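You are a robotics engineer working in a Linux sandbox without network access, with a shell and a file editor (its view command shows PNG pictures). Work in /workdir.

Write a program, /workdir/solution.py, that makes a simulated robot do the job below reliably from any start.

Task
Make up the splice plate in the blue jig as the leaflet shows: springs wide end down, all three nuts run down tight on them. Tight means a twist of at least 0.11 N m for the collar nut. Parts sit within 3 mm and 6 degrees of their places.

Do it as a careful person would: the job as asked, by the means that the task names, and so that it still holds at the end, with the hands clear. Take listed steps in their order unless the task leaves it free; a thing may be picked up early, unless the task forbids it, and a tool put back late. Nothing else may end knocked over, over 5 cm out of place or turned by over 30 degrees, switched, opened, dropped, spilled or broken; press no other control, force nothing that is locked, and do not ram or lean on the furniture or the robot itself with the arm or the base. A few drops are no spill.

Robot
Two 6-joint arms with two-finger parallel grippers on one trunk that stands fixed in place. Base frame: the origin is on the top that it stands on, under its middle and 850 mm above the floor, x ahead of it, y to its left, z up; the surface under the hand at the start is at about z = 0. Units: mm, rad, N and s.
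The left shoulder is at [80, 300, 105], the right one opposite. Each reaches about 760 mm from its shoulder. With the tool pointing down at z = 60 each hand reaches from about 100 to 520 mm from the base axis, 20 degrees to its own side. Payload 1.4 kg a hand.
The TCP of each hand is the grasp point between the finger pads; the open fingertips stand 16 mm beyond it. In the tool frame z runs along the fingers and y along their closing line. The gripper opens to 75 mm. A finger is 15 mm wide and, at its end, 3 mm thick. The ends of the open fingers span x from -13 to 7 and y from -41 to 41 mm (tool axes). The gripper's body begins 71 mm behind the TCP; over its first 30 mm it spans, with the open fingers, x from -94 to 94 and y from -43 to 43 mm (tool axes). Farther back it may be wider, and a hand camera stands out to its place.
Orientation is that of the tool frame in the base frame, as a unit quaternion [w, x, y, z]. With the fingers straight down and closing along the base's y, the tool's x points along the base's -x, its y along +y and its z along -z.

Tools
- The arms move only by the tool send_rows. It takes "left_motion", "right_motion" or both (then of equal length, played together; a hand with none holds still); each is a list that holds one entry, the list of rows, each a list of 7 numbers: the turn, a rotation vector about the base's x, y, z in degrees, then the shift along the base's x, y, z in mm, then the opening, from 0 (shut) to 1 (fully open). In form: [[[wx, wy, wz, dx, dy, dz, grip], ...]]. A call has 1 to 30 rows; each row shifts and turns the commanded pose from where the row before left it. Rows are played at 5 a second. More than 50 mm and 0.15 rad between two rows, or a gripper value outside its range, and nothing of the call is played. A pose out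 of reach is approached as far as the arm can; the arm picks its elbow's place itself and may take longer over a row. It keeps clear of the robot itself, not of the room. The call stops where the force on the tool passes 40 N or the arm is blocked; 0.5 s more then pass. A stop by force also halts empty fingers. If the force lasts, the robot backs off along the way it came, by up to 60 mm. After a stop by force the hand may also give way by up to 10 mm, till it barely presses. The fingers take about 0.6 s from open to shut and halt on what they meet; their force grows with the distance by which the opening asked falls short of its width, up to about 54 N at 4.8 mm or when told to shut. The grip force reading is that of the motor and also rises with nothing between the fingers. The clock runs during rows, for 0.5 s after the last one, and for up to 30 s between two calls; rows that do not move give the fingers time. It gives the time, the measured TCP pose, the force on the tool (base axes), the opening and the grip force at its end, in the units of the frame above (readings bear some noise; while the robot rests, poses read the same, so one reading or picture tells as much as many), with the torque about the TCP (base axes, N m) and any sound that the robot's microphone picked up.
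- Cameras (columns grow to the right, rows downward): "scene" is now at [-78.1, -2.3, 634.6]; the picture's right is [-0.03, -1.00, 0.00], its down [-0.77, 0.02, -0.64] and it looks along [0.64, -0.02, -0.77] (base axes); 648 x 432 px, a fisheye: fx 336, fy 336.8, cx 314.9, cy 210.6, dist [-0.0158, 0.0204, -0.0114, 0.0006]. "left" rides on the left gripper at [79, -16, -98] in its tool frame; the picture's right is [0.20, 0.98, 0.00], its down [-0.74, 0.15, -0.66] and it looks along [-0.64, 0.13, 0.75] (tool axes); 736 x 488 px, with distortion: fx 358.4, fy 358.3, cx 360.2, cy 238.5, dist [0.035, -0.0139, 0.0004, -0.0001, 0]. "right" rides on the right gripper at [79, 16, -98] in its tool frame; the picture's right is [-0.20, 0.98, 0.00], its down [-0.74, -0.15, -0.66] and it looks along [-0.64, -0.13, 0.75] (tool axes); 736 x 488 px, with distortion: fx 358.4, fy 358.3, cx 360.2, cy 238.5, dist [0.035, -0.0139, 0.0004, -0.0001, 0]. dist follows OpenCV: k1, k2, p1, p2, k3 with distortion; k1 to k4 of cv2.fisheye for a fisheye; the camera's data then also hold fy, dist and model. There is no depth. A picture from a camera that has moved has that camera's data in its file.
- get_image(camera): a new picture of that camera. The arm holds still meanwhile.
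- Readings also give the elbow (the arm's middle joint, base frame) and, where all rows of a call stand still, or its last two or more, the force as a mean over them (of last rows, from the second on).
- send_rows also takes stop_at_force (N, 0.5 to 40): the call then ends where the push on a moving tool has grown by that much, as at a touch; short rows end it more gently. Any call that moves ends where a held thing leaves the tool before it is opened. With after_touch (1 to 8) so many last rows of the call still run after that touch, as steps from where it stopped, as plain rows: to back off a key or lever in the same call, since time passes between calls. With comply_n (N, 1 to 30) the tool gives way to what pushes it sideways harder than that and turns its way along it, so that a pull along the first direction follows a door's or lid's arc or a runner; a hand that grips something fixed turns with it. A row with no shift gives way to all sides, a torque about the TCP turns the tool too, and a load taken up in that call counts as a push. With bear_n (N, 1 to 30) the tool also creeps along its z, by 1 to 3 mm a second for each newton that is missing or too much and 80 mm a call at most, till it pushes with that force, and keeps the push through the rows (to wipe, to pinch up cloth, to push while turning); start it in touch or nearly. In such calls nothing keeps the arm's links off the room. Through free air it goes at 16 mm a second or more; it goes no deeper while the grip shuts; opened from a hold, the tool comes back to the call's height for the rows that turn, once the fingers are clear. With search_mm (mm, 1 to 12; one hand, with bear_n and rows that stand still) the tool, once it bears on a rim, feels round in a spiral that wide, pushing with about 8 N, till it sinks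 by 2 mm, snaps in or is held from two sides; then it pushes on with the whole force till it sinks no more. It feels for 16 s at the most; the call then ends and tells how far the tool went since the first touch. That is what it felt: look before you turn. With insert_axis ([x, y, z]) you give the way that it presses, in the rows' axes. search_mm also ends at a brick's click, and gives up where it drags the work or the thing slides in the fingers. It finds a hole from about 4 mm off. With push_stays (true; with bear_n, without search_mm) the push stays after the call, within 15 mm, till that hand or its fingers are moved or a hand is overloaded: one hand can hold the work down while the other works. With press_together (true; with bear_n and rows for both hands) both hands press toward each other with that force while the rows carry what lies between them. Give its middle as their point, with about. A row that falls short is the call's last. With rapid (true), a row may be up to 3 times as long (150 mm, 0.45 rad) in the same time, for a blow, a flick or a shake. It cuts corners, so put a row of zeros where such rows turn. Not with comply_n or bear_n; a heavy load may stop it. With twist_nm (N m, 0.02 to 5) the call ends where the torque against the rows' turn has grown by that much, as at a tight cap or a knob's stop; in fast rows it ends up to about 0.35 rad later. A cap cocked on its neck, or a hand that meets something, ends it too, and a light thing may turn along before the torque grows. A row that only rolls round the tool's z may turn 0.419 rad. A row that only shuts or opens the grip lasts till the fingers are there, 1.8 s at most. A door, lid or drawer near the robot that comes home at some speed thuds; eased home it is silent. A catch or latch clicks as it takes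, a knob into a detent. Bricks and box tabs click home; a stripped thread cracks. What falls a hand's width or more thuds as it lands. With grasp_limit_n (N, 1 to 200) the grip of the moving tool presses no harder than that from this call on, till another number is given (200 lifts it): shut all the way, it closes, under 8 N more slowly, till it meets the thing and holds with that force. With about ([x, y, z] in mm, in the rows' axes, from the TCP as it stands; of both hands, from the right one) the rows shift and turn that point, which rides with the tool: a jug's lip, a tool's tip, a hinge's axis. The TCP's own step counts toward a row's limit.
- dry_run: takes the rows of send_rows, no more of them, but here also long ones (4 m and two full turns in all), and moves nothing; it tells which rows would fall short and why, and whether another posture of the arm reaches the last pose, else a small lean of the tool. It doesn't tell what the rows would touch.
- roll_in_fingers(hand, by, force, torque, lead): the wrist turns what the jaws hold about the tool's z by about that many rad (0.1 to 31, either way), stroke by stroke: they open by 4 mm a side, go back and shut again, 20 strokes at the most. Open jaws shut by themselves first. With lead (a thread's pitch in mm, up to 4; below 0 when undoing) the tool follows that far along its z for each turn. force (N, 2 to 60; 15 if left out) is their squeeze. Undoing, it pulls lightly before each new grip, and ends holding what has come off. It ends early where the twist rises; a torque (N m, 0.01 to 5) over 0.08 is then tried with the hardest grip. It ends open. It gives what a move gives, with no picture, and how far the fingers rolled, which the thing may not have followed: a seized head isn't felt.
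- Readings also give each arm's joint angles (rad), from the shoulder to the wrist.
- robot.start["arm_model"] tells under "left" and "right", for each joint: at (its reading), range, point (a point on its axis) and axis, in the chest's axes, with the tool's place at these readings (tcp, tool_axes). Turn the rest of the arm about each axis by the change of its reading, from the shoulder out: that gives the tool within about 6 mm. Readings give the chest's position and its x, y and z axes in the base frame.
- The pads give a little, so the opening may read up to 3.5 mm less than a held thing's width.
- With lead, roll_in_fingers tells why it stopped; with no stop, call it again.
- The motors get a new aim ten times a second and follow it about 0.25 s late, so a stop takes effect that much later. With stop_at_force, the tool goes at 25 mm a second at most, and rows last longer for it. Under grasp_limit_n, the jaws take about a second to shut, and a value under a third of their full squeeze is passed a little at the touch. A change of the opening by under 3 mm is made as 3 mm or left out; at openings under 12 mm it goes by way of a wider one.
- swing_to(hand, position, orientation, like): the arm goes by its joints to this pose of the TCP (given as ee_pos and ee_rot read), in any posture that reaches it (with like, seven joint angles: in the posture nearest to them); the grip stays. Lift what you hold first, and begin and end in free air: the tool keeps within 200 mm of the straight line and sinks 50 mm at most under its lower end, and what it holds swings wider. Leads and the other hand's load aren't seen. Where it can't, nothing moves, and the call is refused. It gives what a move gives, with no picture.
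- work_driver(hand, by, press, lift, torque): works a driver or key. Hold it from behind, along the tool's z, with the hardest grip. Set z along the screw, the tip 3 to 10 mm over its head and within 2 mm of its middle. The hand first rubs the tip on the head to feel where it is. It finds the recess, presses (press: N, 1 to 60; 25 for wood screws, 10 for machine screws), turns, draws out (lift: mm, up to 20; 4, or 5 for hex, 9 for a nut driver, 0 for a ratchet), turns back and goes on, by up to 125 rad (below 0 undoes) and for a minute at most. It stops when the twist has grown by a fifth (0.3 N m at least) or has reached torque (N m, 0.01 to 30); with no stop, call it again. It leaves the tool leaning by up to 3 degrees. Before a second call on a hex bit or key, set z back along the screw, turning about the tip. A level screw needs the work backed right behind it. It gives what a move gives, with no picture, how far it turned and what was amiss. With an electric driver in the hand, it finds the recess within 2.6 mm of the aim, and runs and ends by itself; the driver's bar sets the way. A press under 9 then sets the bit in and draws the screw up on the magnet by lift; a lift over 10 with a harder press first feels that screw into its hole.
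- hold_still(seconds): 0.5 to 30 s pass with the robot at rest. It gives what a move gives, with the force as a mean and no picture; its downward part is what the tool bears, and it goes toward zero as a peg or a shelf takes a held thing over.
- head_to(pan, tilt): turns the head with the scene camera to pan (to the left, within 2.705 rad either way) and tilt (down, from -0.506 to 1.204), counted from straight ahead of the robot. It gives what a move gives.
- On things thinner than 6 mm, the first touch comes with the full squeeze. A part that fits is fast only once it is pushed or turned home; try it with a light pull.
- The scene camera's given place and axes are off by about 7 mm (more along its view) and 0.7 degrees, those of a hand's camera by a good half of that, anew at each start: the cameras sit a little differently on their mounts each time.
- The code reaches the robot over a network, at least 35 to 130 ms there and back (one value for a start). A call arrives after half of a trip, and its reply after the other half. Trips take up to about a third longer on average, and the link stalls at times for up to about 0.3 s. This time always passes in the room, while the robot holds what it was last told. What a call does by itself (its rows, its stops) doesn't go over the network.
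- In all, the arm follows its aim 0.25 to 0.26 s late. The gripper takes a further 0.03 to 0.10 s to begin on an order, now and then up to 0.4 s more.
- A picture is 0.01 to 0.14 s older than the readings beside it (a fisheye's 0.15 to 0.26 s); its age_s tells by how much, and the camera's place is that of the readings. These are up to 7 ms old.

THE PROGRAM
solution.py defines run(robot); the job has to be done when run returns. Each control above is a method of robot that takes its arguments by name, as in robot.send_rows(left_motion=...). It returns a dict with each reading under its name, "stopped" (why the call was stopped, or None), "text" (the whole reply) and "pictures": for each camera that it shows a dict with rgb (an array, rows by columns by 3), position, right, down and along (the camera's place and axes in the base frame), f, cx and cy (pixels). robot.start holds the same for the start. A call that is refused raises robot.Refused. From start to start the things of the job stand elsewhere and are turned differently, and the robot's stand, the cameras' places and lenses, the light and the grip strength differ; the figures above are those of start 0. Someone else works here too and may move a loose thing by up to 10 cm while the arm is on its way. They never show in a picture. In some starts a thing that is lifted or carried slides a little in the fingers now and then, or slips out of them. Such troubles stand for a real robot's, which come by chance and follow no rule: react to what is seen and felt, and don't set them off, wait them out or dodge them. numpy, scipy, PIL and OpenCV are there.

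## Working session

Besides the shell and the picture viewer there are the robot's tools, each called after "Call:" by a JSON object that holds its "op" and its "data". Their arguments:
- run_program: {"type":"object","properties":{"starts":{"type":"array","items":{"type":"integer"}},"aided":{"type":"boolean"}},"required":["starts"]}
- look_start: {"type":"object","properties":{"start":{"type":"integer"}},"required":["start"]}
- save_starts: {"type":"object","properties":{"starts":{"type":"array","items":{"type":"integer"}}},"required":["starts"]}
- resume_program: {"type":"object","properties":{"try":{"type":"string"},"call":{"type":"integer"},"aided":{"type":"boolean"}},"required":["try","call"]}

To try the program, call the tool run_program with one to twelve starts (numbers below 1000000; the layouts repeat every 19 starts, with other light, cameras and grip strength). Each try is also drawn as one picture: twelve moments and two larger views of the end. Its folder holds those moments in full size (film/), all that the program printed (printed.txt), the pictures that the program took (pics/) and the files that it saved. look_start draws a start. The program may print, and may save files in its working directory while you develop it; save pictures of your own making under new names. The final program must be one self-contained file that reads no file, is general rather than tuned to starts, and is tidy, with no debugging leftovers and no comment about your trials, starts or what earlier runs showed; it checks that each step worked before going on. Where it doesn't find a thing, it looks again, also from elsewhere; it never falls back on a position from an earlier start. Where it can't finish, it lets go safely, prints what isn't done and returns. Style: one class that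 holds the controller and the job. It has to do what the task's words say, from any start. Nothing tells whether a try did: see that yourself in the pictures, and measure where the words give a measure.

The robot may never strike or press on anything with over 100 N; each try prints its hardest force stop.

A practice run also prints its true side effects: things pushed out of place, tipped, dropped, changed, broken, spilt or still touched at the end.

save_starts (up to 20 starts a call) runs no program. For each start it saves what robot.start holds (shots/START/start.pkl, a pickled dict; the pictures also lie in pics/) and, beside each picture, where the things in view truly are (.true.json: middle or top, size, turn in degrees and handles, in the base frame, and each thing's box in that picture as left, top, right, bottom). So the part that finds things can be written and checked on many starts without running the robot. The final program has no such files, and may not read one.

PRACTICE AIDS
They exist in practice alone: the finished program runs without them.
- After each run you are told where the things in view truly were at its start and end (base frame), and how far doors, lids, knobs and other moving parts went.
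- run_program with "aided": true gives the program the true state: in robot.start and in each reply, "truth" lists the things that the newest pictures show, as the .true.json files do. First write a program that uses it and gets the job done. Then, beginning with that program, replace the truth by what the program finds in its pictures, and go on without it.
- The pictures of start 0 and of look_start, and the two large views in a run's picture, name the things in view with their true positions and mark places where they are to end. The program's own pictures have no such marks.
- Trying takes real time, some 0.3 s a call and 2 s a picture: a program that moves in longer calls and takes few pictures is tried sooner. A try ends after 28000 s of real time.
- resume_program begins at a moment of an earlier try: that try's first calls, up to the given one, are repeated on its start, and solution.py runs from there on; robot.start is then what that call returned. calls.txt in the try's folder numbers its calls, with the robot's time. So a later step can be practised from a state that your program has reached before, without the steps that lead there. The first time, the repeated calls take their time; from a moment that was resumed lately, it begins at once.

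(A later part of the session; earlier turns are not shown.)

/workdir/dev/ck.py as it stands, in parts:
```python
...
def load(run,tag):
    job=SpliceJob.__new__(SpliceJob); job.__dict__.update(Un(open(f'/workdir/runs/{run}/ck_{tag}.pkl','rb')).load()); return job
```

```bash
cd /workdir; cat src/80_nuts.py src/85_job.py; cat dev/devjob.py dev/e7.py
```

```text
    # ------------------------------------------------------------------------- running nuts down

    def stroke_limits(self, arm, place):
        """The highest and the lowest yaw of the tool between which the arm can turn a nut at a place."""
        spot = np.array([0, place, BOLT_TOP + 15])
        yaws = bearing(spot - self.base_of(arm)) + np.arange(-140, 141, 2)
        runs = groupby(yaws, lambda yaw: self.strain(arm, pose_of(spot, pointing(yaw))) < np.inf)
        longest = max((list(run) for free, run in runs if free), key=len)
        return longest[-1] - 2, longest[0] + 2

    @staticmethod
    def check_nut(view, nut, place):
        """Measures a nut on its bolt."""
        poses = [pose_of((0, place, nut.pose[2, 3] + rise), rotation)
                 for rotation, rise in product(NUT.attitudes[0], (-1.5, 1.5))]
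        fit = best_fit(view, NUT, poses, shift_grid(2.5, 0.7), (1, 1, 2, 0.7, 0.7, 15))
        if fit.match < FAINT:
            raise RuntimeError('the nut is no longer on its bolt')
        nut.pose = shifted(fit.pose, EZ * (nut.pose[2, 3] - fit.pose[2, 3]) / 3)

    def regrip(self, arm, nut, place, yaw, highest, squeeze):
        """Opens the fingers, goes back from a yaw as far as the arm can, and grips the nut's flats at a new yaw."""
        def over(heading):
            flats = NUT.holds[0]
            return pose_of(apply(nut.pose, EZ * flats.level) + EZ * (FINGER_TIP - flats.bite + 1), pointing(heading))

        def on_flats(heading):
            return min(highest, heading - wrapped(heading - bearing(nut.pose[:3, 0]), NUT.repeat))

        self.set_opening(arm, 36)
        self.settle(arm, over(yaw), 2.5, 2)
        start = on_flats(highest - 18)
        self.roll(arm, over(yaw), start - yaw, 16)
        self.check_nut(self.look(arm), nut, place)
        start = on_flats(start)
        for _ in range(2):
            self.settle(arm, over(start), 1.0, 3)
            self.set_opening(arm, 0, grasp_limit_n=squeeze)
            excess = self.opening(arm) - NUT.holds[0].width
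            if abs(excess) < 3.5:
                return start
            # The fingers have met the flange below the flats, or the bolt above them.
            nut.pose = shifted(nut.pose, EZ * 2.5 * np.sign(excess))
            self.set_opening(arm, 36)
        raise RuntimeError('the fingers closed badly on the nut')

    def run_down(self, arm, place):
        """Screws the held nut down, stroke by stroke, until it is down and resists a slow turn as well."""
        def yaw_near(expected):
            return expected + wrapped(bearing(-self.tool(arm)[:3, 0]) - expected)

        highest, lowest_yaw = self.stroke_limits(arm, place)
        held, arm.held, self.turning = arm.held, None, place
        nut = SimpleNamespace(kind=NUT, pose=self.tool(arm) @ held.pose)
        self.lost_at[NUT.name] = nut.pose[:3, 3]
        yaw, run, stalls = yaw_near((highest + lowest_yaw) / 2), 0.0, 0
        for stroke in range(24):
            degrees = max(lowest_yaw - yaw, -60 if stalls else -360)
            sink = -degrees / 360 * THREAD_LEAD + (1.5 if 0 < run < 700 else 0)
            ran = self.roll(arm, self.tool(arm), degrees, 4 if stalls else 16, sink, twist_nm=TIGHT)
            if stroke == 0 and nut.pose[2, 3] > BOLT_TOP - 4:
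                # A nut may wander on the bolt's tip before it catches the thread; it is steered back.
                self.look(arm)
                aside = (self.fitted_at(BOLT, place).pose - self.tool(arm) @ held.pose)[:3, 3] * [1, 1, 0]
                self.settle(arm, shifted(self.tool(arm), aside), 1.2, 3)
            turned, stalls = yaw_near(yaw + degrees / 2) - yaw, 0 if ran else stalls + 1
            nut.pose, run = nudged(nut.pose, np.r_[0, 0, turned / 360 * THREAD_LEAD, 0, 0, turned]), run - turned
            low = run > 1500 or nut.pose[2, 3] < NUT_DOWN + 3
            if stalls >= 2 and low:
                self.withdraw(arm)
                del self.lost_at[NUT.name]
                return nut
            yaw = self.regrip(arm, nut, place, yaw + turned, highest, 40 if stalls or low else 15)
        raise RuntimeError('the nut does not run down')

    # ----------------------------------------------------------------------------------- the job

    def fitted_at(self, kind, place):
        return next((thing for thing in self.fitted if thing.kind is kind and thing.place == place), None)

    def undone(self):
        """The leaflet's steps that remain, in their order."""
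        return [step for step in STEPS if not self.fitted_at(*step)]

    def leeway(self, kind, place):
        """How much more than its slack a part may lie aside: a little more each time it has been set right."""
        return 0.3 * self.touch_ups[kind.name, place]

    def next_part(self, kind, place):
        """The loose part to go on with: one that is at the place already, else the most promising."""
        def candidates():
            return [thing for thing in self.loose if thing.kind is kind]

        def away(thing):
            return np.linalg.norm(thing.pose[:2, 3] - (0, place)) > 25

        lost_at = self.lost_at.pop(kind.name, None)
        if lost_at is not None:
            if np.linalg.norm(lost_at[:2] - (0, place)) < 60:
                seen = self.inspect_place(kind, place)
                if seen.match > FAIR:
                    self.loose.append(seen)
            self.unseen = dict.fromkeys(SWINGS, LOOKOUTS[np.linalg.norm(LOOKOUTS - lost_at, axis=1).argsort()])
            self.search([kind], FAIR, near=lost_at)
        if not any(promising(thing) for thing in candidates()):
            self.search([kind], FAINT)
        if not candidates():
            raise RuntimeError(f'no {kind.name} was found')
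        return min(candidates(), key=lambda thing: (away(thing), thing.failures, thing.match < FAIR, -thing.pose[1, 3]))

    def bring(self, thing, place):
        """Sets a loose thing in at its place and returns it; or only lays it down better, and returns None."""
        thing.failures += 1
        kind, move = thing.kind, self.approach(thing, place)
        arm, entered = move.grip.arm, has_entered(thing, place)
        self.take(thing, move.grip)
        if not move.direct:
            arm.held.failures = min(0, arm.held.failures - 2)
            self.lift(arm)
            self.lay_down(arm, move.goals_for)
            return None
        if not entered:
            self.lift(arm)
            self.enter(arm, place)
        if kind is NUT:
            return self.run_down(arm, place)
        (self.lower_ring if kind in RINGS else self.lower)(arm, place)
        return self.check_set(arm, self.let_go(arm), place)

    def attempt(self, kind, place):
        """Moves one part of a kind toward its place; tells whether it now sits there."""
        thing = self.next_part(kind, place)
        if not sits(thing, place, self.leeway(kind, place)):
            self.touch_ups[kind.name, place] += has_entered(thing, place)
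            thing = (self.centre if kind in RINGS and is_down(thing, place) else self.bring)(thing, place)
            if not thing or (kind is not NUT and not sits(thing, place, self.leeway(kind, place))):
                return False
        thing.place = place
        self.loose = [other for other in self.loose if not clash(thing, other)]
        self.fitted.append(thing)
        return True

    def still_sits(self, kind, place):
        """Looks, once, whether a fitted part has been moved since; if so, it counts as loose again."""
        if (kind.name, place) in self.reviewed:
            return True
        seen, fitted = self.inspect_place(kind, place), self.fitted_at(kind, place)
        self.reviewed.add((kind.name, place))
        if seen.match > FAIR and not sits(seen, place, self.leeway(kind, place) + 0.4):
            self.loose.append(seen)
        elif kind is SPRING and seen.match < FAINT:
            self.forget(fitted)
        else:
            return True
        self.fitted = without(self.fitted, fitted)
        return False

    def recover(self, place):
        """After trouble, sets down what a hand still holds and draws the hands up."""
        self.turning = None
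        for arm in self.arms:
            if arm.held:
                kind, before = arm.held.kind, altered(arm.held, pose=arm.held.home)
                if is_down(before, place):
                    self.let_go(arm)
                    continue
                self.glide(arm, self.lifted(arm, self.tool(arm)), 8)
                spots = [] if kind is PLATE else self.relay_spots(before, place)
                self.lay_down(arm, partial(self.lay_goals, kind, tilts=kind.rights_from, spots=spots))
            elif not arm.parked and self.tool(arm)[2, 3] < TRAVEL_HEIGHT + 10:
                self.withdraw(arm, 12 if arm.grip == 0 else 0)

    def fit(self, kind, place):
        """Gets one part to its place in spite of troubles, unless a part below it has to be set right first."""
        below = [(PLATE, 0.0), (WASHER, place)] if kind is SPRING else [(SPRING, place)] if kind is NUT else []
        trouble, self.tried, self.unseen = None, [], dict.fromkeys(SWINGS, LOOKOUTS)
        for _ in range(20):
            if self.reading['time_s'] > PATIENCE:
                raise RuntimeError(trouble or 'the job has taken too long')
            try:
                if trouble:
                    self.recover(place)
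                trouble = None
                if not all(self.still_sits(*step) for step in below) or self.attempt(kind, place):
                    return
            except self.troubles as error:
                trouble = error
        raise RuntimeError(trouble or f'the {kind.name} does not come to sit at its place')

    def stand_clear(self):
        """Leaves both hands empty and away from the work."""
        with suppress(*self.troubles):
            self.recover(0.0)
        for arm in self.arms:
            with suppress(*self.troubles):
                if arm.held:
                    self.advance(arm, shifted(self.tool(arm), -EZ * self.tool(arm)[2, 3]))
                    self.let_go(arm)
                self.park(arm)

    def work(self):
        """Does the whole job, and says how it ended."""
        try:
            self.find_jig()
            for arm in self.arms:
                self.calibrate(arm)
            if not self.working():
                raise RuntimeError('neither hand camera finds the jig')
            self.search(PARTS, FAIR, swings=[0])
            while self.undone():
                self.fit(*self.undone()[0])
        except self.troubles as error:
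            print(f'Stopped, as {error}.')
        self.stand_clear()
        undone = Counter(kind.name for kind, _ in self.undone())
        if undone:
            print('Not fitted:', ', '.join(f'{count} x {name}' for name, count in undone.items()))
        else:
            print('The splice plate is made up and its three nuts are tight.')


def run(robot):
    SpliceJob(robot).work()


# ======================================================================= development harness only
import pickle, time, traceback, os, sys
np.set_printoptions(linewidth=200, suppress=True, precision=2)
KINDS = {'bare bolt': BOLT, 'splice plate': PLATE, 'dished washer': WASHER, 'cone spring': SPRING, 'collar nut': NUT}
TNAME = {k.name: n for n, k in KINDS.items()}
JIGS={0:(280,100),1:(280,100),2:(280,0),3:(280,100),4:(230,50),5:(280,500),6:(230,150),7:(280,50),8:(230,100),9:(280,150),10:(280,100),11:(280,150),12:(230,100),13:(230,0),14:(230,200),15:(230,50),16:(280,150),17:(280,100),18:(280,200)}
START = int(os.getcwd().split('start')[-1].split('_')[0]); J = np.array([*JIGS[START % 19], 0.])
class Cap(Exception): pass
CAP = 2600
class Logged:
    def __init__(s, robot):
        s._r = robot; s.start = robot.start; s.Refused = robot.Refused; s.log = []; s.views = []
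        s.tr = robot.start.get('truth'); s.n = 0
    def __getattr__(s, name):
        f = getattr(s._r, name)
        def call(**k):
            try: o = f(**k)
            except s.Refused as e:
                say('   REFUSED', s.n, name, str(e)[:300])
                if name != 'send_rows': raise
                o = f(**k, rapid=True)
            s.n += 1
            if o.get('time_s', 0) > CAP: raise Cap()
            e = {a: b for a, b in o.items() if a != 'pictures'}
            if o.get('truth'): s.tr = o['truth']
            s.log.append((name, s.n, k, e, 0))
            if 'reach' in o['text'] or 'at its end' in o['text']: say('   SHORT', s.n, [l for l in o['text'].split('\n') if 'reach' in l or 'its end' in l][0][:150])
            if 'ound' in o['text'].replace('round', '').replace('found', ''): say('   SOUND', s.n, [l for l in o['text'].split('\n') if 'ound' in l][0][:150])
            if o.get('stopped'): say('   STOP', s.n, name, o['stopped'])
            return o
        return call
    def save(s): pickle.dump(s.log, open('log.pkl', 'wb')); pickle.dump(s.views, open('views.pkl', 'wb'))
LOGF = open('dev.txt', 'w')
def say(*a): print(*a, file=LOGF, flush=True)
def brief(job, arm, tag=''):
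    r = job.reading; t = job.tool(arm)
    say(f"{job.robot.n:4d} t={r['time_s']:.0f} {tag:14s}", arm.side[0], t[:3, 3].round(1), (-t[:2, 2] * 57.3).round(1), 'yaw %.0f' % bearing(-t[:3, 0]), 'F', r[arm.side + '_wrist_force'], 'w', r[arm.side + '_width'], r[arm.side + '_gripper_force'])
class Pk(pickle.Pickler):
    def persistent_id(s, o): return o.name if any(o is k for k in KINDS.values()) else None
class Un(pickle.Unpickler):
    def persistent_load(s, n): return KINDS[TNAME[n]]
def checkpoint(job, tag):
    job.reading = job.robot.hold_still(seconds=0.5)
    Pk(open(f'ck_{tag}.pkl', 'wb')).dump({k: v for k, v in job.__dict__.items() if k not in ('robot', 'troubles')}); say('CHECKPOINT', tag, job.robot.n); job.robot.save()
def restore(R, path):
    job = Dev.__new__(Dev); job.__dict__.update(Un(open(path, 'rb')).load()); job.robot = R; job.troubles = (RuntimeError, ValueError, cv2.error, R.Refused); job.reading = R.start; return job
def note(job): say('    ', [l for l in job.reading['text'].split('\n') if not l.startswith(('left_', 'right_', 'time_s', 'chest', 'head', 'truth'))])
def vs(job, kind, pose):
    c = middle(kind, pose); T = [t for t in job.robot.tr or [] if t['name'] == TNAME[kind.name]]
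    o = f"{kind.name} {c.round(1)} lean {lean_of(pose):.1f} yaw {bearing(pose[:3, 0]):.0f}"
    if T:
        t = min(T, key=lambda t: np.linalg.norm(t['centre'] - J - c)); o += f" | true {t['centre'] - J} tilt {t['tilt']} yaw {t['yaw']}"
    return o
def truths(job, near=None):
    return [(t['name'].split()[1], (t['centre'] - J).astype(int).tolist(), t['tilt'], int(t['yaw'])) for t in job.robot.tr or [] if t['name'] in KINDS and (near is None or np.abs(t['centre'] - J - [0, near, 0])[:2].max() < 30)]
class Dev(SpliceJob):
    def stamp(self): return f"{self.robot.n:4d} t{self.reading['time_s']:.0f}"
    def look(self, arm):
        t1 = self.tool(arm); v = super().look(arm); R = self.robot
        R.views.append(dict(n=R.n, side=arm.side, pose=v.pose, tool=v.tool, opening=v.opening, anchored=v.anchored, truth=R.tr, mount=arm.mount,
                            held=arm.held and (arm.held.kind.name, arm.held.pose), fitted=[(t.kind.name, t.pose) for t in self.fitted],
                            loose=[(t.kind.name, t.pose) for t in self.loose], tag=sys._getframe(1).f_code.co_name, jump=step_between(t1, v.tool)))
        v.n = R.n; v.jump = step_between(t1, v.tool)
        return v
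    def calibrate(self, arm): super().calibrate(arm); say(self.stamp(), 'calibrated', arm.side, arm.calibrated)
    def note(self, thing):
        super().note(thing)
        if any(t is thing for t in self.loose): say(self.stamp(), ' note %.2f' % thing.match, vs(self, thing.kind, thing.pose))
    def search(self, *a, **k):
        say(self.stamp(), 'search', self.lost_at, [k.name for k in self.missing(a[1])]); super().search(*a, **k); say(self.stamp(), 'searched; missing', [k.name for k in self.missing(a[1])])
    def locate(self, view, thing, *a, **k):
        super().locate(view, thing, *a, **k); say(self.stamp(), ' locate %.2f' % thing.match, vs(self, thing.kind, thing.pose))
    def forget(self, thing): say(self.stamp(), ' FORGET %.2f' % thing.match, vs(self, thing.kind, thing.pose)); super().forget(thing)
    def check_load(self, view, *a, **k):
        h = view.arm.held; b = h.pose; h.match = super().check_load(view, *a, **k)
        say(self.stamp(), ' load %.2f' % h.match, 'd', step_between(b, h.pose).round(0), vs(self, h.kind, view.tool @ h.pose), 'jump', view.jump[:3].round(1)); return h.match
    def check_bolt(self, view, place):
        b = [t for t in self.fitted if t.place == place][0]; p = b.pose; o = super().check_bolt(view, place); say(self.stamp(), ' bolt', p is not b.pose, vs(self, BOLT, b.pose)); return o
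    def wriggle(self, arm, **k):
        z = self.underside(arm); super().wriggle(arm, **k); say(self.stamp(), ' WRIGGLE %.1f -> %.1f' % (z, self.underside(arm)))
    def check_seat(self, view, kind, place):
        o = super().check_seat(view, kind, place); say(self.stamp(), ' seat %.2f' % o.match, o.kind and vs(self, kind, o.pose)); return o
    def check_nut(self, view, nut, place):
        b = nut.pose; super().check_nut(view, nut, place); say(self.stamp(), ' nut dz %.1f dyaw %.0f' % (nut.pose[2, 3] - b[2, 3], wrapped(bearing(nut.pose[:3, 0]) - bearing(b[:3, 0]), 60)), vs(self, NUT, nut.pose))
    def roll(self, arm, start, degrees, *a, **k):
        o = super().roll(arm, start, degrees, *a, **k); r = self.reading
        if degrees < 0: say(self.stamp(), ' roll %.0f' % degrees, o, 'tool', self.tool(arm)[:3, 3].round(1), 'w', r[arm.side + '_width'], 'F', r[arm.side + '_wrist_force'], 'Tz', r[arm.side + '_wrist_torque'][2])
        return o
    def advance(self, arm, goal, *a, **k):
        n = self.robot.n; o = super().advance(arm, goal, *a, **k); say(self.stamp(), f' adv {self.robot.n - n} short {o:.1f} miss', step_between(goal, self.tool(arm))[:3].round(1), 'F', self.reading[arm.side + '_wrist_force']); return o
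    def plan(self, thing, place):
        m = super().plan(thing, place); g = m and m.grip
        say(self.stamp(), ' plan', thing.kind.name, place, g and (g.arm.side, 'lean', g.lean, 'lvl', g.hold.level, 'bite', g.hold.bite, 'open', g.opening, 'give', g.give, 'direct' if m.direct else 'relay')); return m
    def take(self, thing, grip):
        try: super().take(thing, grip)
        finally: say(self.stamp(), ' width', self.opening(grip.arm))
    def let_go(self, arm):
        o = super().let_go(arm); say(self.stamp(), ' let go', vs(self, o.kind, o.pose)); return o
    def attempt(self, kind, place):
        say(self.stamp(), 'ATTEMPT', kind.name, place, 'cpu %.0f' % time.process_time())
        try: return super().attempt(kind, place)
        except Exception as e: say(self.stamp(), 'TROUBLE', repr(e), [f.name for f in traceback.extract_tb(e.__traceback__)][1:]); raise
    def centre(self, ring, place):
        say(self.stamp(), ' PINCH', vs(self, ring.kind, ring.pose)); return super().centre(ring, place)
    def inspect_place(self, kind, place, *views):
        o = super().inspect_place(kind, place, *views); say(self.stamp(), ' merged %.2f' % o.match, o.kind and vs(self, kind, o.pose)); return o
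    def still_sits(self, kind, place):
        try: o = super().still_sits(kind, place)
        except Exception as e: say(self.stamp(), 'TROUBLE in review', repr(e)); raise
        if not o: say(self.stamp(), 'UNFIT', kind.name, place)
        return o
    def recover(self, place):
        try: return super().recover(place)
        except Exception as e: say(self.stamp(), 'TROUBLE in recover', repr(e)); raise
    def fit(self, kind, place):
        checkpoint(self, f'{kind.name}{place:.0f}'); super().fit(kind, place); say(self.stamp(), 'FITTED', kind.name, place, truths(self, place))
def run(robot):
    R = Logged(robot); job = restore(R, RESUME) if RESUME else Dev(R)
    try: main(R, job)
    except Exception as e: say(traceback.format_exc()); print('EXC', repr(e))
    say('END', job.stamp(), 'cpu %.0f' % time.process_time(), truths(job)); R.save()
RESUME = None
def main(R, job):
    job.work(); R.get_image(camera='scene')
```

```bash
cd /workdir; cat src/10_geometry.py src/25_parts.py; cat dev/e10.py; sed -n 1,202p src/20_shapes.py | grep -n "def \|^[A-Z_, ]* =" 
```

```text
"""Make up the splice plate in the blue jig: bolts, plate, washers, springs, nuts.

Everything is planned in the jig's frame: the origin lies on the bench under the middle pocket,
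x points to the leaflet, y along the jig and z up. Lengths are in mm, angles in degrees unless
they are joint angles, and poses are 4 x 4 matrices. The arms' readings are several mm and degrees
off, so a joint-space correction is learned from the hand cameras' views of the jig and the board,
and every part is measured by fitting its outline to a close picture before it is gripped or set in.
"""
from collections import Counter
from contextlib import suppress
from functools import lru_cache, partial
from itertools import groupby, product
from types import SimpleNamespace

import cv2
import numpy as np
from scipy.spatial.transform import Rotation

EX, EY, EZ = np.eye(3)


# ------------------------------------------------------------------------------------- geometry

def turn(axis, degrees):
    """The rotation matrix for a turn about a unit axis."""
    return Rotation.from_rotvec(np.multiply(axis, degrees), degrees=True).as_matrix()


def pose_of(position=(0, 0, 0), rotation=np.eye(3)):
    pose = np.eye(4)
    pose[:3, :3], pose[:3, 3] = rotation, position
    return pose


def inverse(pose):
    return pose_of(-pose[:3, 3] @ pose[:3, :3], pose[:3, :3].T)


def apply(pose, points):
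    return np.asarray(points, float) @ pose[:3, :3].T + pose[:3, 3]


def shifted(pose, shift):
    return pose_of(pose[:3, 3] + shift, pose[:3, :3])


def backed(pose, distance):
    """A tool pose drawn back along its fingers."""
    return shifted(pose, -distance * pose[:3, 2])


def nudged(pose, step):
    """The pose after a step: a shift and a rotation vector about the pose's own origin."""
    return pose_of(pose[:3, 3] + step[:3], turn(step[3:], 1) @ pose[:3, :3])


def step_between(start, end):
    rotation = Rotation.from_matrix(end[:3, :3] @ start[:3, :3].T)
    return np.r_[end[:3, 3] - start[:3, 3], rotation.as_rotvec(degrees=True)]


def unit(vectors):
    return vectors / np.maximum(np.linalg.norm(vectors, axis=-1, keepdims=True), 1e-9)


def lean_of(pose):
    """How far the pose's z axis is from straight up."""
    return np.degrees(np.arccos(np.clip(pose[2, 2], -1, 1)))


def bearing(vector):
    return np.degrees(np.arctan2(vector[1], vector[0]))


def wrapped(degrees, period=360):
    return (degrees + period / 2) % period - period / 2


def gap(first, second):
    """The level distance between two poses."""
    return np.linalg.norm(first[:2, 3] - second[:2, 3])


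# The parts. Each has its origin in the middle of its underside and its z axis upward when it is set in.

def bolt_solid(points):
    return np.minimum(box(points, 16, 5.8, 0, 9.5), tube(points, np.minimum(5.8, 56 - points[..., 2]), -9, 0, 52))


def bolt_edges(eye):
    arc = np.radians(np.linspace(180, 90, 5))
    half = np.vstack([np.c_[6 * np.cos(arc) - 11, 6 * np.sin(arc)], (17, 6)])
    edges = [polyline(np.c_[np.vstack([half, -half]), np.full(12, z)], 2, closed=True) for z in (0, 9.5)]
    edges += [polyline([(*corner, 0), (*corner, 9.5)], 2) for corner in (half[-1], -half[-1])]
    brim = circle(5.9, 49.9, 16)
    brim = brim[brim[:, :2] @ unit(eye - EZ * 50)[:2] < 2]
    return np.vstack(edges + [flanks(5.9, 13, 50, eye), brim, circle(4.6, 52, 16)])


def plate_solid(points):
    holes = np.min([box(points, 9.2, 6.55, -9, 15, x) for x in POCKETS], 0)
    return np.maximum(box(points, 125, 24, 0, 6), -holes)


def plate_edges(_eye):
    return np.vstack([rectangle(0, 0, 125.2, 24.35, z, 4) for z in (0, 6)]
                     + [rectangle(x, 0, 9.2, 6.55, z, 2) for x in POCKETS for z in (0, 6)])


def washer_solid(points):
    return tube(points, np.interp(points[..., 2], [2.1, 3.1], [18, 17]), 8.4, 0, 2.4)


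def washer_edges(_eye):
    return np.vstack([circle(18, 0, 44), circle(18, 2.5, 44), circle(17.3, 3.5, 44), circle(8.4, 0, 28),
                      circle(8.4, 2.6, 28)])


def spring_solid(points):
    return tube(points, 16 - 0.18 * points[..., 2], 13.6 - 0.18 * points[..., 2], 0, 22)


def spring_wire(turns):
    """Points on the middle of the coil's wire, so many turns from its wide end."""
    radius, z = np.interp(turns, [0, 4.78], [14.85, 10.45]), np.interp(turns, [0.72, 4.06], [1.1, 21.2])
    return np.c_[radius * np.cos(2 * np.pi * turns), radius * np.sin(2 * np.pi * turns), z]


def spring_edges(eye):
    """Those borders of the coil's wire that stand out against the background."""
    wire = spring_wire(np.linspace(0, 4.78, 330))
    rays, along = unit(wire - eye), unit(wire[2::2] - wire[:-2:2])
    aside = unit(np.cross(along, rays[1:-1:2]))
    points, along, aside = np.tile(wire[1:-1:2], (2, 1)), np.tile(along, (2, 1)), np.vstack([aside, -aside])
    nearest = np.minimum((unit(points + 1.8 * aside - eye) @ rays.T).max(1), 1)
    free = np.sqrt(2 - 2 * nearest) * np.linalg.norm(points - eye, axis=1) > 1.6
    return np.c_[points + aside, along][free]


def nut_solid(points):
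    z = points[..., 2]
    flats = np.abs(points[..., :2] @ [[0, 0.866, 0.866], [1, 0.5, -0.5]]).max(-1) - 9
    bore = np.interp(z, [0, 1, 11.7, 13], [6.2, 5, 5, 6.2])
    return np.minimum(tube(points, np.interp(z, [1, 4.2], [13, 9]), bore, 0, 4.2),
                      np.maximum(flats, tube(points, 22 - np.maximum(z, 11.6), bore, 0, 13)))


def nut_edges(_eye):
    rim = circle(1, 0, 12)[:, :2] * np.tile([10.4, 9.0], 6)[:, None]
    edges = [polyline(np.c_[rim, np.tile(z, 6)], 2, closed=True) for z in ((3.6, 4.2), (11.6, 12.75))]
    edges += [polyline([(*corner, 3.6), (*corner, 11.6)], 2.5) for corner in rim[::2]]
    return np.vstack(edges + [circle(13, 0, 36), circle(13, 1.1, 36), circle(5.05, 11.7, 20), circle(5.05, 1.3, 20)])


def attitudes(*families):
    """The ways a part may lie, from (tilt, step between the tilt's directions, turns about its own axis)."""
    return [[turn(EZ, direction) @ turn(EX, tilt) @ turn(EZ, own) for direction in range(0, 360, step) for own in turns]
            for tilt, step, turns in families]


def hold(width, step, level, bite, depth, cost=0.0, leans=range(-45, 46, 5)):
    """A way to grip a part across this width, every step degrees round it and at these leans to its axis.

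    The level of the part lies a bite behind the fingertips, which go at most depth below that level.
    """
    return SimpleNamespace(width=width, step=step, level=level, bite=bite, depth=depth, cost=cost, leans=leans)


# Each kind of part:
# - looks the same after a turn of repeat degrees, and is squeezed with that many N;
# - lies in one of its attitudes (the first is upright), or propped on something;
# - enters its place at the height mouth, twisted to and fro by twist if it sticks, and rests at seat;
# - is set in with the width of its first hold, and with the tool leaning by most_lean at most;
# - is measured there in that many sights, and set right if it lies more than slack (x, y) beside its place;
# - comes to stand when let go at one of the tilts rights_from, and lies on its side at the tilt side.

BOLT = SimpleNamespace(
    name='bolt', count=3, solid=bolt_solid, edges=bolt_edges, height=52, repeat=180, squeeze=50,
    attitudes=attitudes((0, 360, range(0, 180, 12)), (90, 12, [0]), (104, 15, [90])),
    propped=attitudes((72, 20, [0]), (108, 20, [0]), (22, 30, [90])),
    mouth=FRAME_TOP, twist=4, seat=POCKET_FLOOR, most_lean=0, sights=1, slack=(1.7, 1.7), rights_from=[0], side=90,
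    holds=[hold(11.5, 15, 27, 8, 10, 0, range(-100, 101, 5)),
           hold(11.5, 15, 41, 6, 20, 4, [*range(-135, -5, 5), *range(10, 151, 5)])])
PLATE = SimpleNamespace(
    name='plate', count=1, solid=plate_solid, edges=plate_edges, height=6, repeat=180, squeeze=200, attitudes=[],
    mouth=BOLT_TOP, twist=0.7, seat=PLATE_SEAT, most_lean=30, sights=3, slack=(2.4, 1.8), rights_from=[],
    holds=[hold(48, 180, 3, 6, 8), hold(48, 180, 3, 2.7, 2.7, 6)])
WASHER = SimpleNamespace(
    name='washer', count=3, solid=washer_solid, edges=washer_edges, height=3, repeat=15, squeeze=20,
    attitudes=attitudes((0, 360, [0])), propped=attitudes((22, 40, [0])),
    mouth=BOLT_TOP, twist=0, seat=PLATE_SEAT + 6, most_lean=25, sights=2, slack=(4.0, 2.0),
    rights_from=[0], side=None, holds=[hold(36, 15, 1.5, 4, 6), hold(36, 15, 1.5, 1.2, 1.2, 6)])
SPRING = SimpleNamespace(
    name='spring', count=3, solid=spring_solid, edges=spring_edges, height=22, repeat=15, squeeze=15,
    attitudes=attitudes((0, 45, [0]), (102, 20, [0, 180]), (180, 60, [0])), propped=attitudes((30, 30, [0, 120, 240])),
    mouth=BOLT_TOP, twist=0, seat=PLATE_SEAT + 9, most_lean=25, sights=3, slack=(1.6, 1.6),
    rights_from=[0, 15, -15, 30, -30], side=102, holds=[hold(30, 15, 8, 5, 5.5, 0, range(-175, 181, 5))])
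NUT = SimpleNamespace(
    name='nut', count=3, solid=nut_solid, edges=nut_edges, height=13, repeat=60, squeeze=25,
    attitudes=attitudes((0, 360, [0, 15, 30, 45]), (180, 360, [0, 20, 40]), (110, 15, [0])),
    propped=attitudes((37, 30, [0, 30]), (145, 40, [0])),
    mouth=BOLT_TOP, twist=0, seat=BOLT_TOP - 0.5, most_lean=0, sights=1, rights_from=[0, 20, -20, 40, -40], side=110,
    holds=[hold(19, 60, 8.5, 3.5, 3.8), hold(20, 15, 8.5, 3.5, 3.8, 7),
           hold(26, 30, 0.5, 3.5, 7, 0, [*range(-175, -55, 5), *range(60, 181, 5)])])
PLATE_UNDERSIDE = np.array(list(product(range(-120, 121, 4), range(-20, 21, 5), [0])))
PARTS, RINGS = (BOLT, PLATE, WASHER, SPRING, NUT), (WASHER, SPRING)
STEPS = [(kind, place) for kind in PARTS for place in (POCKETS if kind.count > 1 else [0.0])]
NOTHING = SimpleNamespace(kind=None, match=0.0)
TRACE, FAINT, FAIR, SURE = 0.26, 0.33, 0.45, 0.55
THREAD_LEAD, NUT_DOWN, TIGHT = 1.75, SPRING.seat + SPRING.height, 0.18


@lru_cache(None)
def outermost(edges_of):
    """The points on a part's edges as seen from two sides."""
    return np.vstack([edges_of(EX * 999)[:, :3], edges_of(EY * 999)[:, :3]])


@lru_cache(None)
def skin(edges_of):
    """A sparse set of points on a part."""
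    points = outermost(edges_of)
    return points[np.unique(np.round(points / 5), axis=0, return_index=True)[1]]


def points_on(thing):
    return apply(thing.pose, skin(thing.kind.edges))


def altered(record, **changes):
    return SimpleNamespace(**{**vars(record), **changes})


def without(things, one):
    return [thing for thing in things if thing is not one]


def middle(kind, pose):
    return apply(pose, EZ * kind.height / 2)


def clash(thing, other):
    """Whether two things that were seen cannot both be there."""
    if PLATE in (thing.kind, other.kind):
        return thing.kind is other.kind
    return np.linalg.norm(middle(thing.kind, thing.pose) - middle(other.kind, other.pose)) < 21


def on_jig(thing):
    return jig_solid(np.r_[middle(thing.kind, thing.pose)[:2], BOARD_TOP]) < 0


def entry_height(kind):
    """The height of a part's underside below which its pocket or bolt holds it."""
    return max(kind.mouth - 4, kind.seat + 4.5)


def has_entered(thing, place):
    x, y, z = thing.pose[:3, 3]
    return lean_of(thing.pose) < 6 and np.hypot(x, y - place) < 7 and z < entry_height(thing.kind)


def is_down(thing, place):
    """Whether a part other than a nut lies on its seat."""
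    return thing.kind is not NUT and has_entered(thing, place) and thing.pose[2, 3] < thing.kind.seat + 3


def sits(thing, place, leeway):
    """Whether a part lies on the middle of its seat."""
    offset = thing.pose[:2, 3] - (0, place)
    return is_down(thing, place) and np.linalg.norm(offset / np.add(thing.kind.slack, leeway)) < 1


def promising(thing):
    """Whether a thing that was seen is worth going on with, rather than looking for another."""
    return thing.failures < (6 if thing.match > SURE else 3)


def lowest(kind, pose):
    """The height of a part's lowest point."""
    return apply(pose, outermost(kind.edges))[:, 2].min()


def main(R, job):
    rng = np.random.default_rng(START); out = []; robot = R._r
    side = START % 2; arm = job.arms[side]
    q0 = joints_for(arm.base, job.read_pose(arm))
    while len(out) < 450:
        r, az, z = rng.uniform(70, 200), np.radians(rng.uniform(-100, 100)), rng.uniform(12, 130) if rng.random() < .4 else rng.uniform(12, 60)
        P = pose_of((arm.base[0] + r * np.cos(az), arm.base[1] + r * np.sin(az), z), pointing(np.degrees(az) + rng.uniform(-150, 150), rng.uniform(-35, 35), rng.uniform(-15, 15) * (rng.random() < .3)))
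        q = joints_for(arm.base, P)
        if np.any(q < JOINT_LOW) or np.any(q > JOINT_HIGH) or abs(q[0]) > 1.9: continue
        Q = shifted(P, np.r_[130 * np.cos(q[0]), 130 * np.sin(q[0]), 40]); q1 = joints_for(arm.base, Q); q1[3] = min(q1[3], 1.45); q1[0] = q[0]
        path = [q0 + s * (q1 - q0) for s in np.linspace(0, 1, 7)] + [q1 + s * (q - q1) for s in np.linspace(0, 1, 25)[1:]]
        poses = [tool_pose(arm.base, a) for a in path]; poses[0] = job.read_pose(arm); g = float(rng.choice([.5, .5, .7]))
        rows = [[*map(float, s[3:]), *map(float, s[:3]), g] for s in (step_between(a, b) for a, b in zip(poses, poses[1:]))]
        try: o = robot.dry_run(**{arm.side + '_motion': [rows]})
        except robot.Refused as e: o = {'text': 'REFUSED ' + str(e)}
        out.append((side, np.array(path), g, {k: v for k, v in o.items() if k != 'pictures'}))
    pickle.dump(out, open('dry.pkl', 'wb'))
5:def polyline(corners, spacing, closed=False):
15:def rectangle(x, y, half_x, half_y, z, spacing):
21:def circle(radius, z, count):
27:def flanks(radius, bottom, top, eye, spacing=2.0):
34:def placed(pose, edges):
38:def box(points, half_x, half_y, bottom, top, x=0.0, y=0.0):
43:def tube(points, outer, inner, bottom, top):
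49:def unhidden(edges, eye, solid, depth):
57:BOARD_TOP, JIG_TOP, FRAME_TOP, POCKET_FLOOR, PITCH = 12.0, 27.8, 36.0, 26.0, 100.0
58:BOLT_TOP, PLATE_SEAT = POCKET_FLOOR + 52, 37.0
59:BOARD_X, BOARD_Y = (-100.0, 290.0), 425.0
60:POCKETS = (PITCH, 0.0, -PITCH)
61:STRIP_TOP, BLOCK_TOP, BATTEN_TOP = 18.0, 21.0, 24.0
62:GROUND_HEIGHTS = (0.0, BOARD_TOP, STRIP_TOP, BLOCK_TOP, POCKET_FLOOR + 1, BATTEN_TOP + 6, FRAME_TOP, PLATE_SEAT + 6)
64:RESTS = ([(0, y, 24, 10, BLOCK_TOP) for y in (-255, -320, -385)] + [(0, y, 34, 6, BATTEN_TOP) for y in (233, 353)]
67:BEVEL, ROUNDING = 1.1, 2.7
68:LEAFLET_FOOT, LEAFLET_BACK, LEAFLET_SIDE, LEAFLET_TOP, LEAFLET_SLOPE = 96.0, 290.0, 210.0, 277.0, 0.506
71:def leaflet_solid(points):
79:def jig_solid(points):
85:def board_solid(points):
89:def about_board(points):
94:def clutter_solid(points):
100:def rests_solid(points):
104:def fixtures_solid(points):
108:def board_edges():
113:def facing(edges, eye):
118:def blue_edges(eye):
127:def jig_edges(eye):
134:def fixture_edges():
148:FINGER_Z = np.array([-60.0, -48.0, -30.0, -11.0, 0.0, 15.0, 16.0])
149:FINGER_OUTER = np.array([24.0, 23.5, 16.1, 8.1, 5.95, 3.3, 3.1])
150:FINGER_INNER = 3.9 * (16 - FINGER_Z) / 68 - 0.4
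151:FINGER_FAR = np.array([-70.0, -62.0, -46.5, -29.9, -20.3, -4.1, -3.0])
152:FINGER_NEAR, FINGER_TIP, FULL_OPENING = 7.0, 17.5, 75.0
155:def finger_edges(opening):
169:def finger_corners(opening, side):
175:def finger_solid(points, opening):
182:def hand_solid(points, opening):
188:def hand_points(opening):
190:    def block(*ranges):
```

```bash
cd /workdir; ls runs | tail -30; python - <<'E'
import pickle,glob,collections,re
c=collections.Counter()
for f in glob.glob('runs/021_*/dry.pkl'):
    d=pickle.load(open(f,'rb'))
    for s,p,g,o in d:
        c[re.sub(r'-?\d+(\.\d+)?','N',o['text'])[:400]]+=1
    print(f,d[0][3].keys())
for k,v in c.most_common(12): print(v,repr(k))
print([o for s,p,g,o in d if 'body' in o['text']][0])
E
sed -n 146,202p src/20_shapes.py; cat dev/fake.py
```

```text
018_start132
018_start97
019_start133
019_start134
019_start135
019_start136
019_start137
019_start138
019_start139
019_start140
019_start141
019_start142
019_start143
019_start144
020_start133
020_start138
020_start143
020_start145
020_start146
020_start147
020_start148
020_start149
020_start150
020_start151
020_start153
020_start157
021_start0
021_start1
021_start2
021_start3
runs/021_start1/dry.pkl dict_keys(['stopped', 'text', 'every row is in reach', 'truth'])
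runs/021_start2/dry.pkl dict_keys(['stopped', 'text', 'every row is in reach', 'truth'])
runs/021_start3/dry.pkl dict_keys(['stopped', 'text', 'right hand would fall short', 'truth'])
runs/021_start0/dry.pkl dict_keys(['stopped', 'text', 'every row is in reach', 'truth'])
866 'every row is in reach'
34 "left hand would fall short: row N (row N: the arm would meet the robot's body; short by N mm and N rad; no clear posture reaches the last pose from here; it does with the tool turned by [N, N, N] rad about the base axes)"
32 "right hand would fall short: row N, N (row N: the arm would meet the robot's body; short by N mm and N rad; no clear posture reaches the last pose from here; it does with the tool turned by [N, N, N] rad about the base axes)"
31 "right hand would fall short: row N (row N: the arm would meet the robot's body; short by N mm and N rad; no clear posture reaches the last pose from here; it does with the tool turned by [N, N, N] rad about the base axes)"
31 "left hand would fall short: row N, N (row N: the arm would meet the robot's body; short by N mm and N rad; no clear posture reaches the last pose from here; it does with the tool turned by [N, N, N] rad about the base axes)"
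29 "right hand would fall short: row N, N, N, N, N, N, N, N, N (row N: the arm would meet the robot's body; short by N mm and N rad; no clear posture reaches the last pose from here)"
28 "left hand would fall short: row N, N, N, N, N, N, N, N, N, N (row N: the arm would meet the robot's body; short by N mm and N rad; no clear posture reaches the last pose from here)"
26 "right hand would fall short: row N, N, N, N, N, N, N, N (row N: the arm would meet the robot's body; short by N mm and N rad; no clear posture reaches the last pose from here)"
26 "right hand would fall short: row N, N, N, N, N, N, N, N, N, N (row N: the arm would meet the robot's body; short by N mm and N rad; no clear posture reaches the last pose from here)"
22 "right hand would fall short: row N, N, N, N, N, N, N, N, N, N, N (row N: the arm would meet the robot's body; short by N mm and N rad; no clear posture reaches the last pose from here)"
21 "right hand would fall short: row N, N, N, N, N, N, N (row N: the arm would meet the robot's body; short by N mm and N rad; no clear posture reaches the last pose from here)"
21 "left hand would fall short: row N, N, N (row N: the arm would meet the robot's body; short by N mm and N rad; no clear posture reaches the last pose from here; it does with the tool turned by [N, N, N] rad about the base axes)"
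{'stopped': None, 'text': "left hand would fall short: row 29, 30 (row 29: the arm would meet the robot's body; short by 8.0 mm and 0.0 rad; no clear posture reaches the last pose from here)", 'left hand would fall short': "row 29, 30 (row 29: the arm would meet the robot's body; short by 8.0 mm and 0.0 rad; no clear posture reaches the last pose from here)", 'truth': [{'name': 'splice plate', 'centre': [280.0, 393.0, 27.0], 'size': [250.0, 48.0, 6.0], 'yaw': -90.0, 'tilt': 0, 'foot_top_z': [24.0, 30.0]}, {'name': 'bare bolt', 'centre': [224.0, 330.0, 38.0], 'size': [34.0, 12.0, 52.0], 'yaw': 135.0, 'tilt': 0, 'foot_top_z': [12.0, 64.0]}, {'name': 'dished washer', 'centre': [280.0, -155.0, 23.0], 'size': [36.0, 36.0, 3.0], 'yaw': -90.0, 'tilt': 0, 'foot_top_z': [21.0, 24.0]}, {'name': 'cone spring', 'centre': [344.0, -168.0, 23.0], 'size': [33.0, 31.0, 22.0], 'yaw': -151.0, 'tilt': 0, 'foot_top_z': [12.0, 34.0]}, {'name': 'bare bolt', 'centre': [206.0, 414.0, 38.0], 'size': [34.0, 12.0, 52.0], 'yaw': -150.0, 'tilt': 0, 'foot_top_z': [12.0, 64.0]}, {'name': 'dished washer', 'centre': [280.0, -220.0, 23.0], 'size': [36.0, 36.0, 3.0], 'yaw': -90.0, 'tilt': 0, 'foot_top_z': [21.0, 24.0]}, {'name': 'cone spring', 'centre': [369.0, -224.0, 23.0], 'size': [33.0, 31.0, 22.0], 'yaw': 128.0, 'tilt': 0, 'foot_top_z': [12.0, 34.0]}, {'name': 'bare bolt', 'centre': [210.0, 212.0, 38.0], 'size': [34.0, 12.0, 52.0], 'yaw': 118.0, 'tilt': 0, 'foot_top_z': [12.0, 64.0]}, {'name': 'dished washer', 'centre': [280.0, -285.0, 23.0], 'size': [36.0, 36.0, 3.0], 'yaw': -90.0, 'tilt': 0, 'foot_top_z': [21.0, 24.0]}, {'name': 'cone spring', 'centre': [350.0, -285.0, 23.0], 'size': [33.0, 31.0, 22.0], 'yaw': -90.0, 'tilt': 0, 'foot_top_z': [12.0, 34.0]}, {'name': 'collar nut', 'centre': [315.0, -95.0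, 19.0], 'size': [26.0, 25.0, 13.0], 'yaw': 154.0, 'tilt': 0, 'foot_top_z': [12.0, 25.0]}, {'name': 'collar nut', 'centre': [420.0, -220.0, 19.0], 'size': [26.0, 25.0, 13.0], 'yaw': -90.0, 'tilt': 0, 'foot_top_z': [12.0, 25.0]}, {'name': 'collar nut', 'centre': [232.0, -313.0, 19.0], 'size': [26.0, 25.0, 13.0], 'yaw': 175.0, 'tilt': 0, 'foot_top_z': [12.0, 25.0]}, {'name': 'bolt jig', 'centre': [280.0, 100.0, 24.0], 'size': [270.0, 72.0, 24.0], 'yaw': -90.0, 'tilt': 0, 'foot_top_z': [12.0, 36.0]}, {'name': 'green kit board', 'centre': [375.0, 100.0, 12.0], 'size': [850.0, 390.0, 24.0], 'yaw': -90.0, 'tilt': 0, 'foot_top_z': [0.0, 24.0]}, {'name': 'leaflet', 'centre': [473.0, 100.0, 145.0], 'size': [420.0, 193.0, 265.0], 'yaw': -90.0, 'tilt': 0, 'foot_top_z': [12.0, 277.0]}]}
# The hand, in the tool frame.

FINGER_Z = np.array([-60.0, -48.0, -30.0, -11.0, 0.0, 15.0, 16.0])
FINGER_OUTER = np.array([24.0, 23.5, 16.1, 8.1, 5.95, 3.3, 3.1])
FINGER_INNER = 3.9 * (16 - FINGER_Z) / 68 - 0.4
FINGER_FAR = np.array([-70.0, -62.0, -46.5, -29.9, -20.3, -4.1, -3.0])
FINGER_NEAR, FINGER_TIP, FULL_OPENING = 7.0, 17.5, 75.0


def finger_edges(opening):
    """The edges of both fingers that their own camera sees."""
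    edges, tip = [], FINGER_Z[-1]
    for side in (-1, 1):
        inner, outer = side * (opening / 2 + FINGER_INNER), side * (opening / 2 + FINGER_OUTER)
        near = np.full(len(FINGER_Z), FINGER_NEAR)
        edges += [polyline(np.c_[near, outer, FINGER_Z][1:6], 2.5),
                  polyline(np.c_[near, inner, FINGER_Z][[1, 5]], 3),
                  polyline(np.c_[FINGER_FAR, inner, FINGER_Z][[3, 4, 6]], 2.5),
                  polyline([(FINGER_FAR[-1], inner[-1], tip), (FINGER_NEAR - 2, inner[-1], tip)], 1.5),
                  polyline([(FINGER_NEAR, inner[-1], tip), (FINGER_NEAR, outer[-1], tip)], 1.5)]
    return np.vstack(edges)


def finger_corners(opening, side):
    """One finger's four long edges, each as a row of points."""
    return np.array([np.c_[x, side * (opening / 2 + y), FINGER_Z]
                     for x in (np.full(len(FINGER_Z), FINGER_NEAR), FINGER_FAR) for y in (FINGER_INNER, FINGER_OUTER)])


def finger_solid(points, opening):
    x, y, z = np.moveaxis(points, -1, 0)
    far, inner, outer = (np.interp(z, FINGER_Z, line) for line in (FINGER_FAR, FINGER_INNER, FINGER_OUTER))
    side = np.abs(y) - opening / 2
    return np.max([z - FINGER_Z[-1], x - FINGER_NEAR, far - x, inner - side, side - outer], 0)


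def hand_solid(points, opening):
    return np.min([finger_solid(points, opening), box(points, 52, 43, -200, -64, -42),
                   box(points, 26, 38, -125, -73, 70), box(points, 52, opening / 2 + 26, -80, -58, -42)], 0)


@lru_cache(None)
def hand_points(opening):
    """Points on the fingers, the gripper's body and its camera, to keep them off things."""
    def block(*ranges):
        return np.stack(np.meshgrid(*[np.linspace(*limits) for limits in ranges]), -1).reshape(-1, 3)

    fingers = []
    for z in (FINGER_TIP, 9, 0, -11, -22, -34, -46, -60):
        far, inner, outer = (np.interp(z, FINGER_Z, line) for line in (FINGER_FAR, FINGER_INNER, FINGER_OUTER))
        across = block((far, FINGER_NEAR, 2 + int((FINGER_NEAR - far) / 13)), (inner, outer, 2), (z, z, 1))
        fingers += [(across + [0, opening / 2, 0]) * [1, side, 1] for side in (-1, 1)]
    return np.vstack(fingers + [block((-94, 10, 7), (-43, 43, 6), (-100, -62, 2)),
                                block((45, 96, 4), (-38, 38, 5), (-125, -73, 2)),
                                block((-78, -8, 2), (-35, 35, 2), (-200, -135, 3))])


# a kinematic stand-in for the robot, to catch plain coding errors offline
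from ck import *
class Fake:
    Refused=KeyError
    def __init__(s,job,pic): s.r=dict(job.reading); s.pic=pic; s.width=30; s.n=0; s.floor=-99
    def send_rows(s,**k):
        s.n+=1
        for side in('left','right'):
            for row in k.get(side+'_motion',[[]])[0]:
                assert np.linalg.norm(row[3:6])<=50 and 0<=row[6]<=1
                q=s.r[side+'_ee_rot']; R=turn(row[:3],1)@qm(q); x,y,z,w=Rotation.from_matrix(R).as_quat(); s.r[side+'_ee_rot']=[w,x,y,z]
                s.r[side+'_ee_pos']=np.add(s.r[side+'_ee_pos'],row[3:6]); s.r[side+'_width']=row[6]*75 if row[6] else s.width
        s.r['stopped']=None; return dict(s.r)
    def get_image(s,camera): return {'pictures':{camera:s.pic}}
if __name__=='__main__':
    run='015_start57'; pic=loadpic(recs('/workdir/runs/'+run)[-1]['file']); pic['rgb']=np.zeros_like(pic['rgb'])+100
    for kind,tag,w in ((SPRING,'nut100',30),(WASHER,'spring100',36)):
      for place in POCKETS:
        for off in ((3,0),(2,2),(0,-3),(-2,2)):
            job=load(run,tag); job.robot=Fake(job,pic); job.robot.width=w; job.troubles=(RuntimeError,); job.lost_at={}; job.turning=None; job.touch_ups=Counter(); job.reviewed=set()
            ring=job.fitted_at(kind,place); job.fitted=without(job.fitted,ring); ring.pose=pose_of((off[0],place+off[1],kind.seat)); job.loose.append(ring)
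            co=job.close_on
            def spy(kind,grip,goal,within): print(kind.name,place,off,grip.arm.side,'lean',grip.lean,'line',goal[:2,1],goal[:3,3],grip.opening,end=' '); co(kind,grip,goal,within)
            job.close_on=spy
            try: job.attempt(kind,place)
            except RuntimeError as e: print('->',e,job.robot.n)
```

```bash
cd /workdir; cat dev/lg.sh; grep -n "REFUSED\|TROUBLE\|SHORT" runs/020_start146/dev.txt | cut -c1-260; echo; grep -n "REFUSED\|TROUBLE\|SHORT" runs/020_start148/dev.txt | cut -c1-260 | head -20
```

```text
#!/bin/bash
# lg.sh run from to : compact log between call numbers
awk -v a=$2 -v b=$3 '$1+0>=a && $1+0<=b || (/SHORT|STOP|SOUND|REFUSED/ && $2+0>=a && $2+0<=b)' /workdir/runs/$1/dev.txt | sed -e 's/ jump .*//; s/ F \[.*//; s/  */ /g; s/\[ /[/g; s/\.\([] ]\)/\1/g; s/RuntimeError//; s/yaw \(-*[0-9]*\)\.0/yaw \1/; s/'"'"'//g' | cut -c1-170
52:   REFUSED 136 send_rows row 1 steps farther than a row can; nothing moved
53:   SHORT 137 left hand out of reach, approached as far as the arm can: row 1 (row 1: joint 4 at its end (1 is at the shoulder); short by 19.0 mm and 0.332 rad)
55:   REFUSED 138 send_rows row 1 steps farther than a row can; nothing moved
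56:   SHORT 139 left hand out of reach, approached as far as the arm can: row 1 (row 1: joint 4 at its end (1 is at the shoulder); short by 18.0 mm and 0.349 rad)
57:   SHORT 140 left hand out of reach, approached as far as the arm can: row 1 (row 1: joint 4 at its end (1 is at the shoulder); short by 5.0 mm and 0.0 rad)
59:   REFUSED 140 send_rows row 1 steps farther than a row can; nothing moved
60:   SHORT 141 left hand out of reach, approached as far as the arm can: row 1 (row 1: joint 4 at its end (1 is at the shoulder); short by 18.0 mm and 0.332 rad)
62:   SHORT 144 left hand out of reach, approached as far as the arm can: row 1 (row 1: joint 4 at its end (1 is at the shoulder); short by 9.0 mm and 0.017 rad)
68:   SHORT 149 left hand out of reach, approached as far as the arm can: row 3 (row 3: joint 4 at its end (1 is at the shoulder); short by 4.0 mm and 0.052 rad)
121: 317 t427 TROUBLE RuntimeError('the bolt slipped out of the fingers') ['attempt', 'bring', 'enter', 'travel', 'route', 'sweep', 'play']
195:   SHORT 526 left hand out of reach, approached as far as the arm can: row 1 (row 1: joint 4 at its end (1 is at the shoulder); short by 4.0 mm and 0.017 rad)
200:   SHORT 544 left hand out of reach, approached as far as the arm can: row 5 (row 5: joint 4 at its end (1 is at the shoulder); short by 6.0 mm and 0.0 rad)
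301:   SHORT 774 right hand out of reach, approached as far as the arm can: row 1 (row 1: joint 4 at its end (1 is at the shoulder); short by 3.0 mm and 0.035 rad)
480:1229 t1819 TROUBLE RuntimeError('the nut slipped out of the fingers') ['attempt', 'bring', 'enter', 'travel', 'route', 'sweep', 'play']

341:   SHORT 859 right hand out of reach, approached as far as the arm can: row 14 (row 14: the arm would meet the robot's body; short by 11.0 mm and 0.017 rad)
343:   SHORT 861 right hand out of reach, approached as far as the arm can: row 5 (row 5: the arm would meet the robot's body; short by 5.0 mm and 0.0 rad)
345:   SHORT 863 right hand out of reach, approached as far as the arm can: row 1 (row 1: the arm would meet the robot's body; short by 8.0 mm and 0.0 rad)
348: 864 t1462 TROUBLE RuntimeError('the fingers met something on their way to the nut') ['attempt', 'bring', 'take', 'take', 'close_on']
352:   SHORT 870 right hand out of reach, approached as far as the arm can: row 2 (row 2: the arm would meet the robot's body; short by 5.0 mm and 0.087 rad)
354:   SHORT 872 right hand out of reach, approached as far as the arm can: row 6 (row 6: the arm would meet the robot's body; short by 8.0 mm and 0.035 rad)
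356:   SHORT 874 right hand out of reach, approached as far as the arm can: row 1 (row 1: the arm would meet the robot's body; short by 4.0 mm and 0.035 rad)
357:   SHORT 875 right hand out of reach, approached as far as the arm can: row 1 (row 1: the arm would meet the robot's body; short by 8.0 mm and 0.052 rad)
360: 876 t1477 TROUBLE RuntimeError('the fingers met something on their way to the nut') ['attempt', 'bring', 'take', 'take', 'close_on']
364:   SHORT 882 right hand out of reach, approached as far as the arm can: row 2 (row 2: the arm would meet the robot's body; short by 7.0 mm and 0.087 rad)
367:   SHORT 884 right hand out of reach, approached as far as the arm can: row 8 (row 8: the arm would meet the robot's body; short by 1.0 mm and 0.07 rad)
369:   SHORT 886 right hand out of reach, approached as far as the arm can: row 1 (row 1: the arm would meet the robot's body; short by 3.0 mm and 0.07 rad)
371:   REFUSED 887 send_rows row 1 steps farther than a row can; nothing moved
373: 887 t1497 TROUBLE Refused('row 1 steps farther than a row can; nothing moved') ['attempt', 'bring', 'take', 'take', 'close_on', 'advance', 'advance', 'play', 'call', 'call', '_answer']
377:   SHORT 890 right hand out of reach, approached as far as the arm can: row 9 (row 9: the arm would meet the robot's body; short by 2.0 mm and 0.087 rad)
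379:   SHORT 892 right hand out of reach, approached as far as the arm can: row 7 (row 7: the arm would meet the robot's body; short by 6.0 mm and 0.07 rad)
381:   SHORT 894 right hand out of reach, approached as far as the arm can: row 1 (row 1: the arm would meet the robot's body; short by 8.0 mm and 0.122 rad)
384: 895 t1506 TROUBLE RuntimeError('the fingers met something on their way to the nut') ['attempt', 'bring', 'take', 'take', 'close_on']
388:   SHORT 901 right hand out of reach, approached as far as the arm can: row 2 (row 2: the arm would meet the robot's body; short by 4.0 mm and 0.07 rad)
390:   SHORT 903 right hand out of reach, approached as far as the arm can: row 6 (row 6: the arm would meet the robot's body; short by 4.0 mm and 0.017 rad)
```

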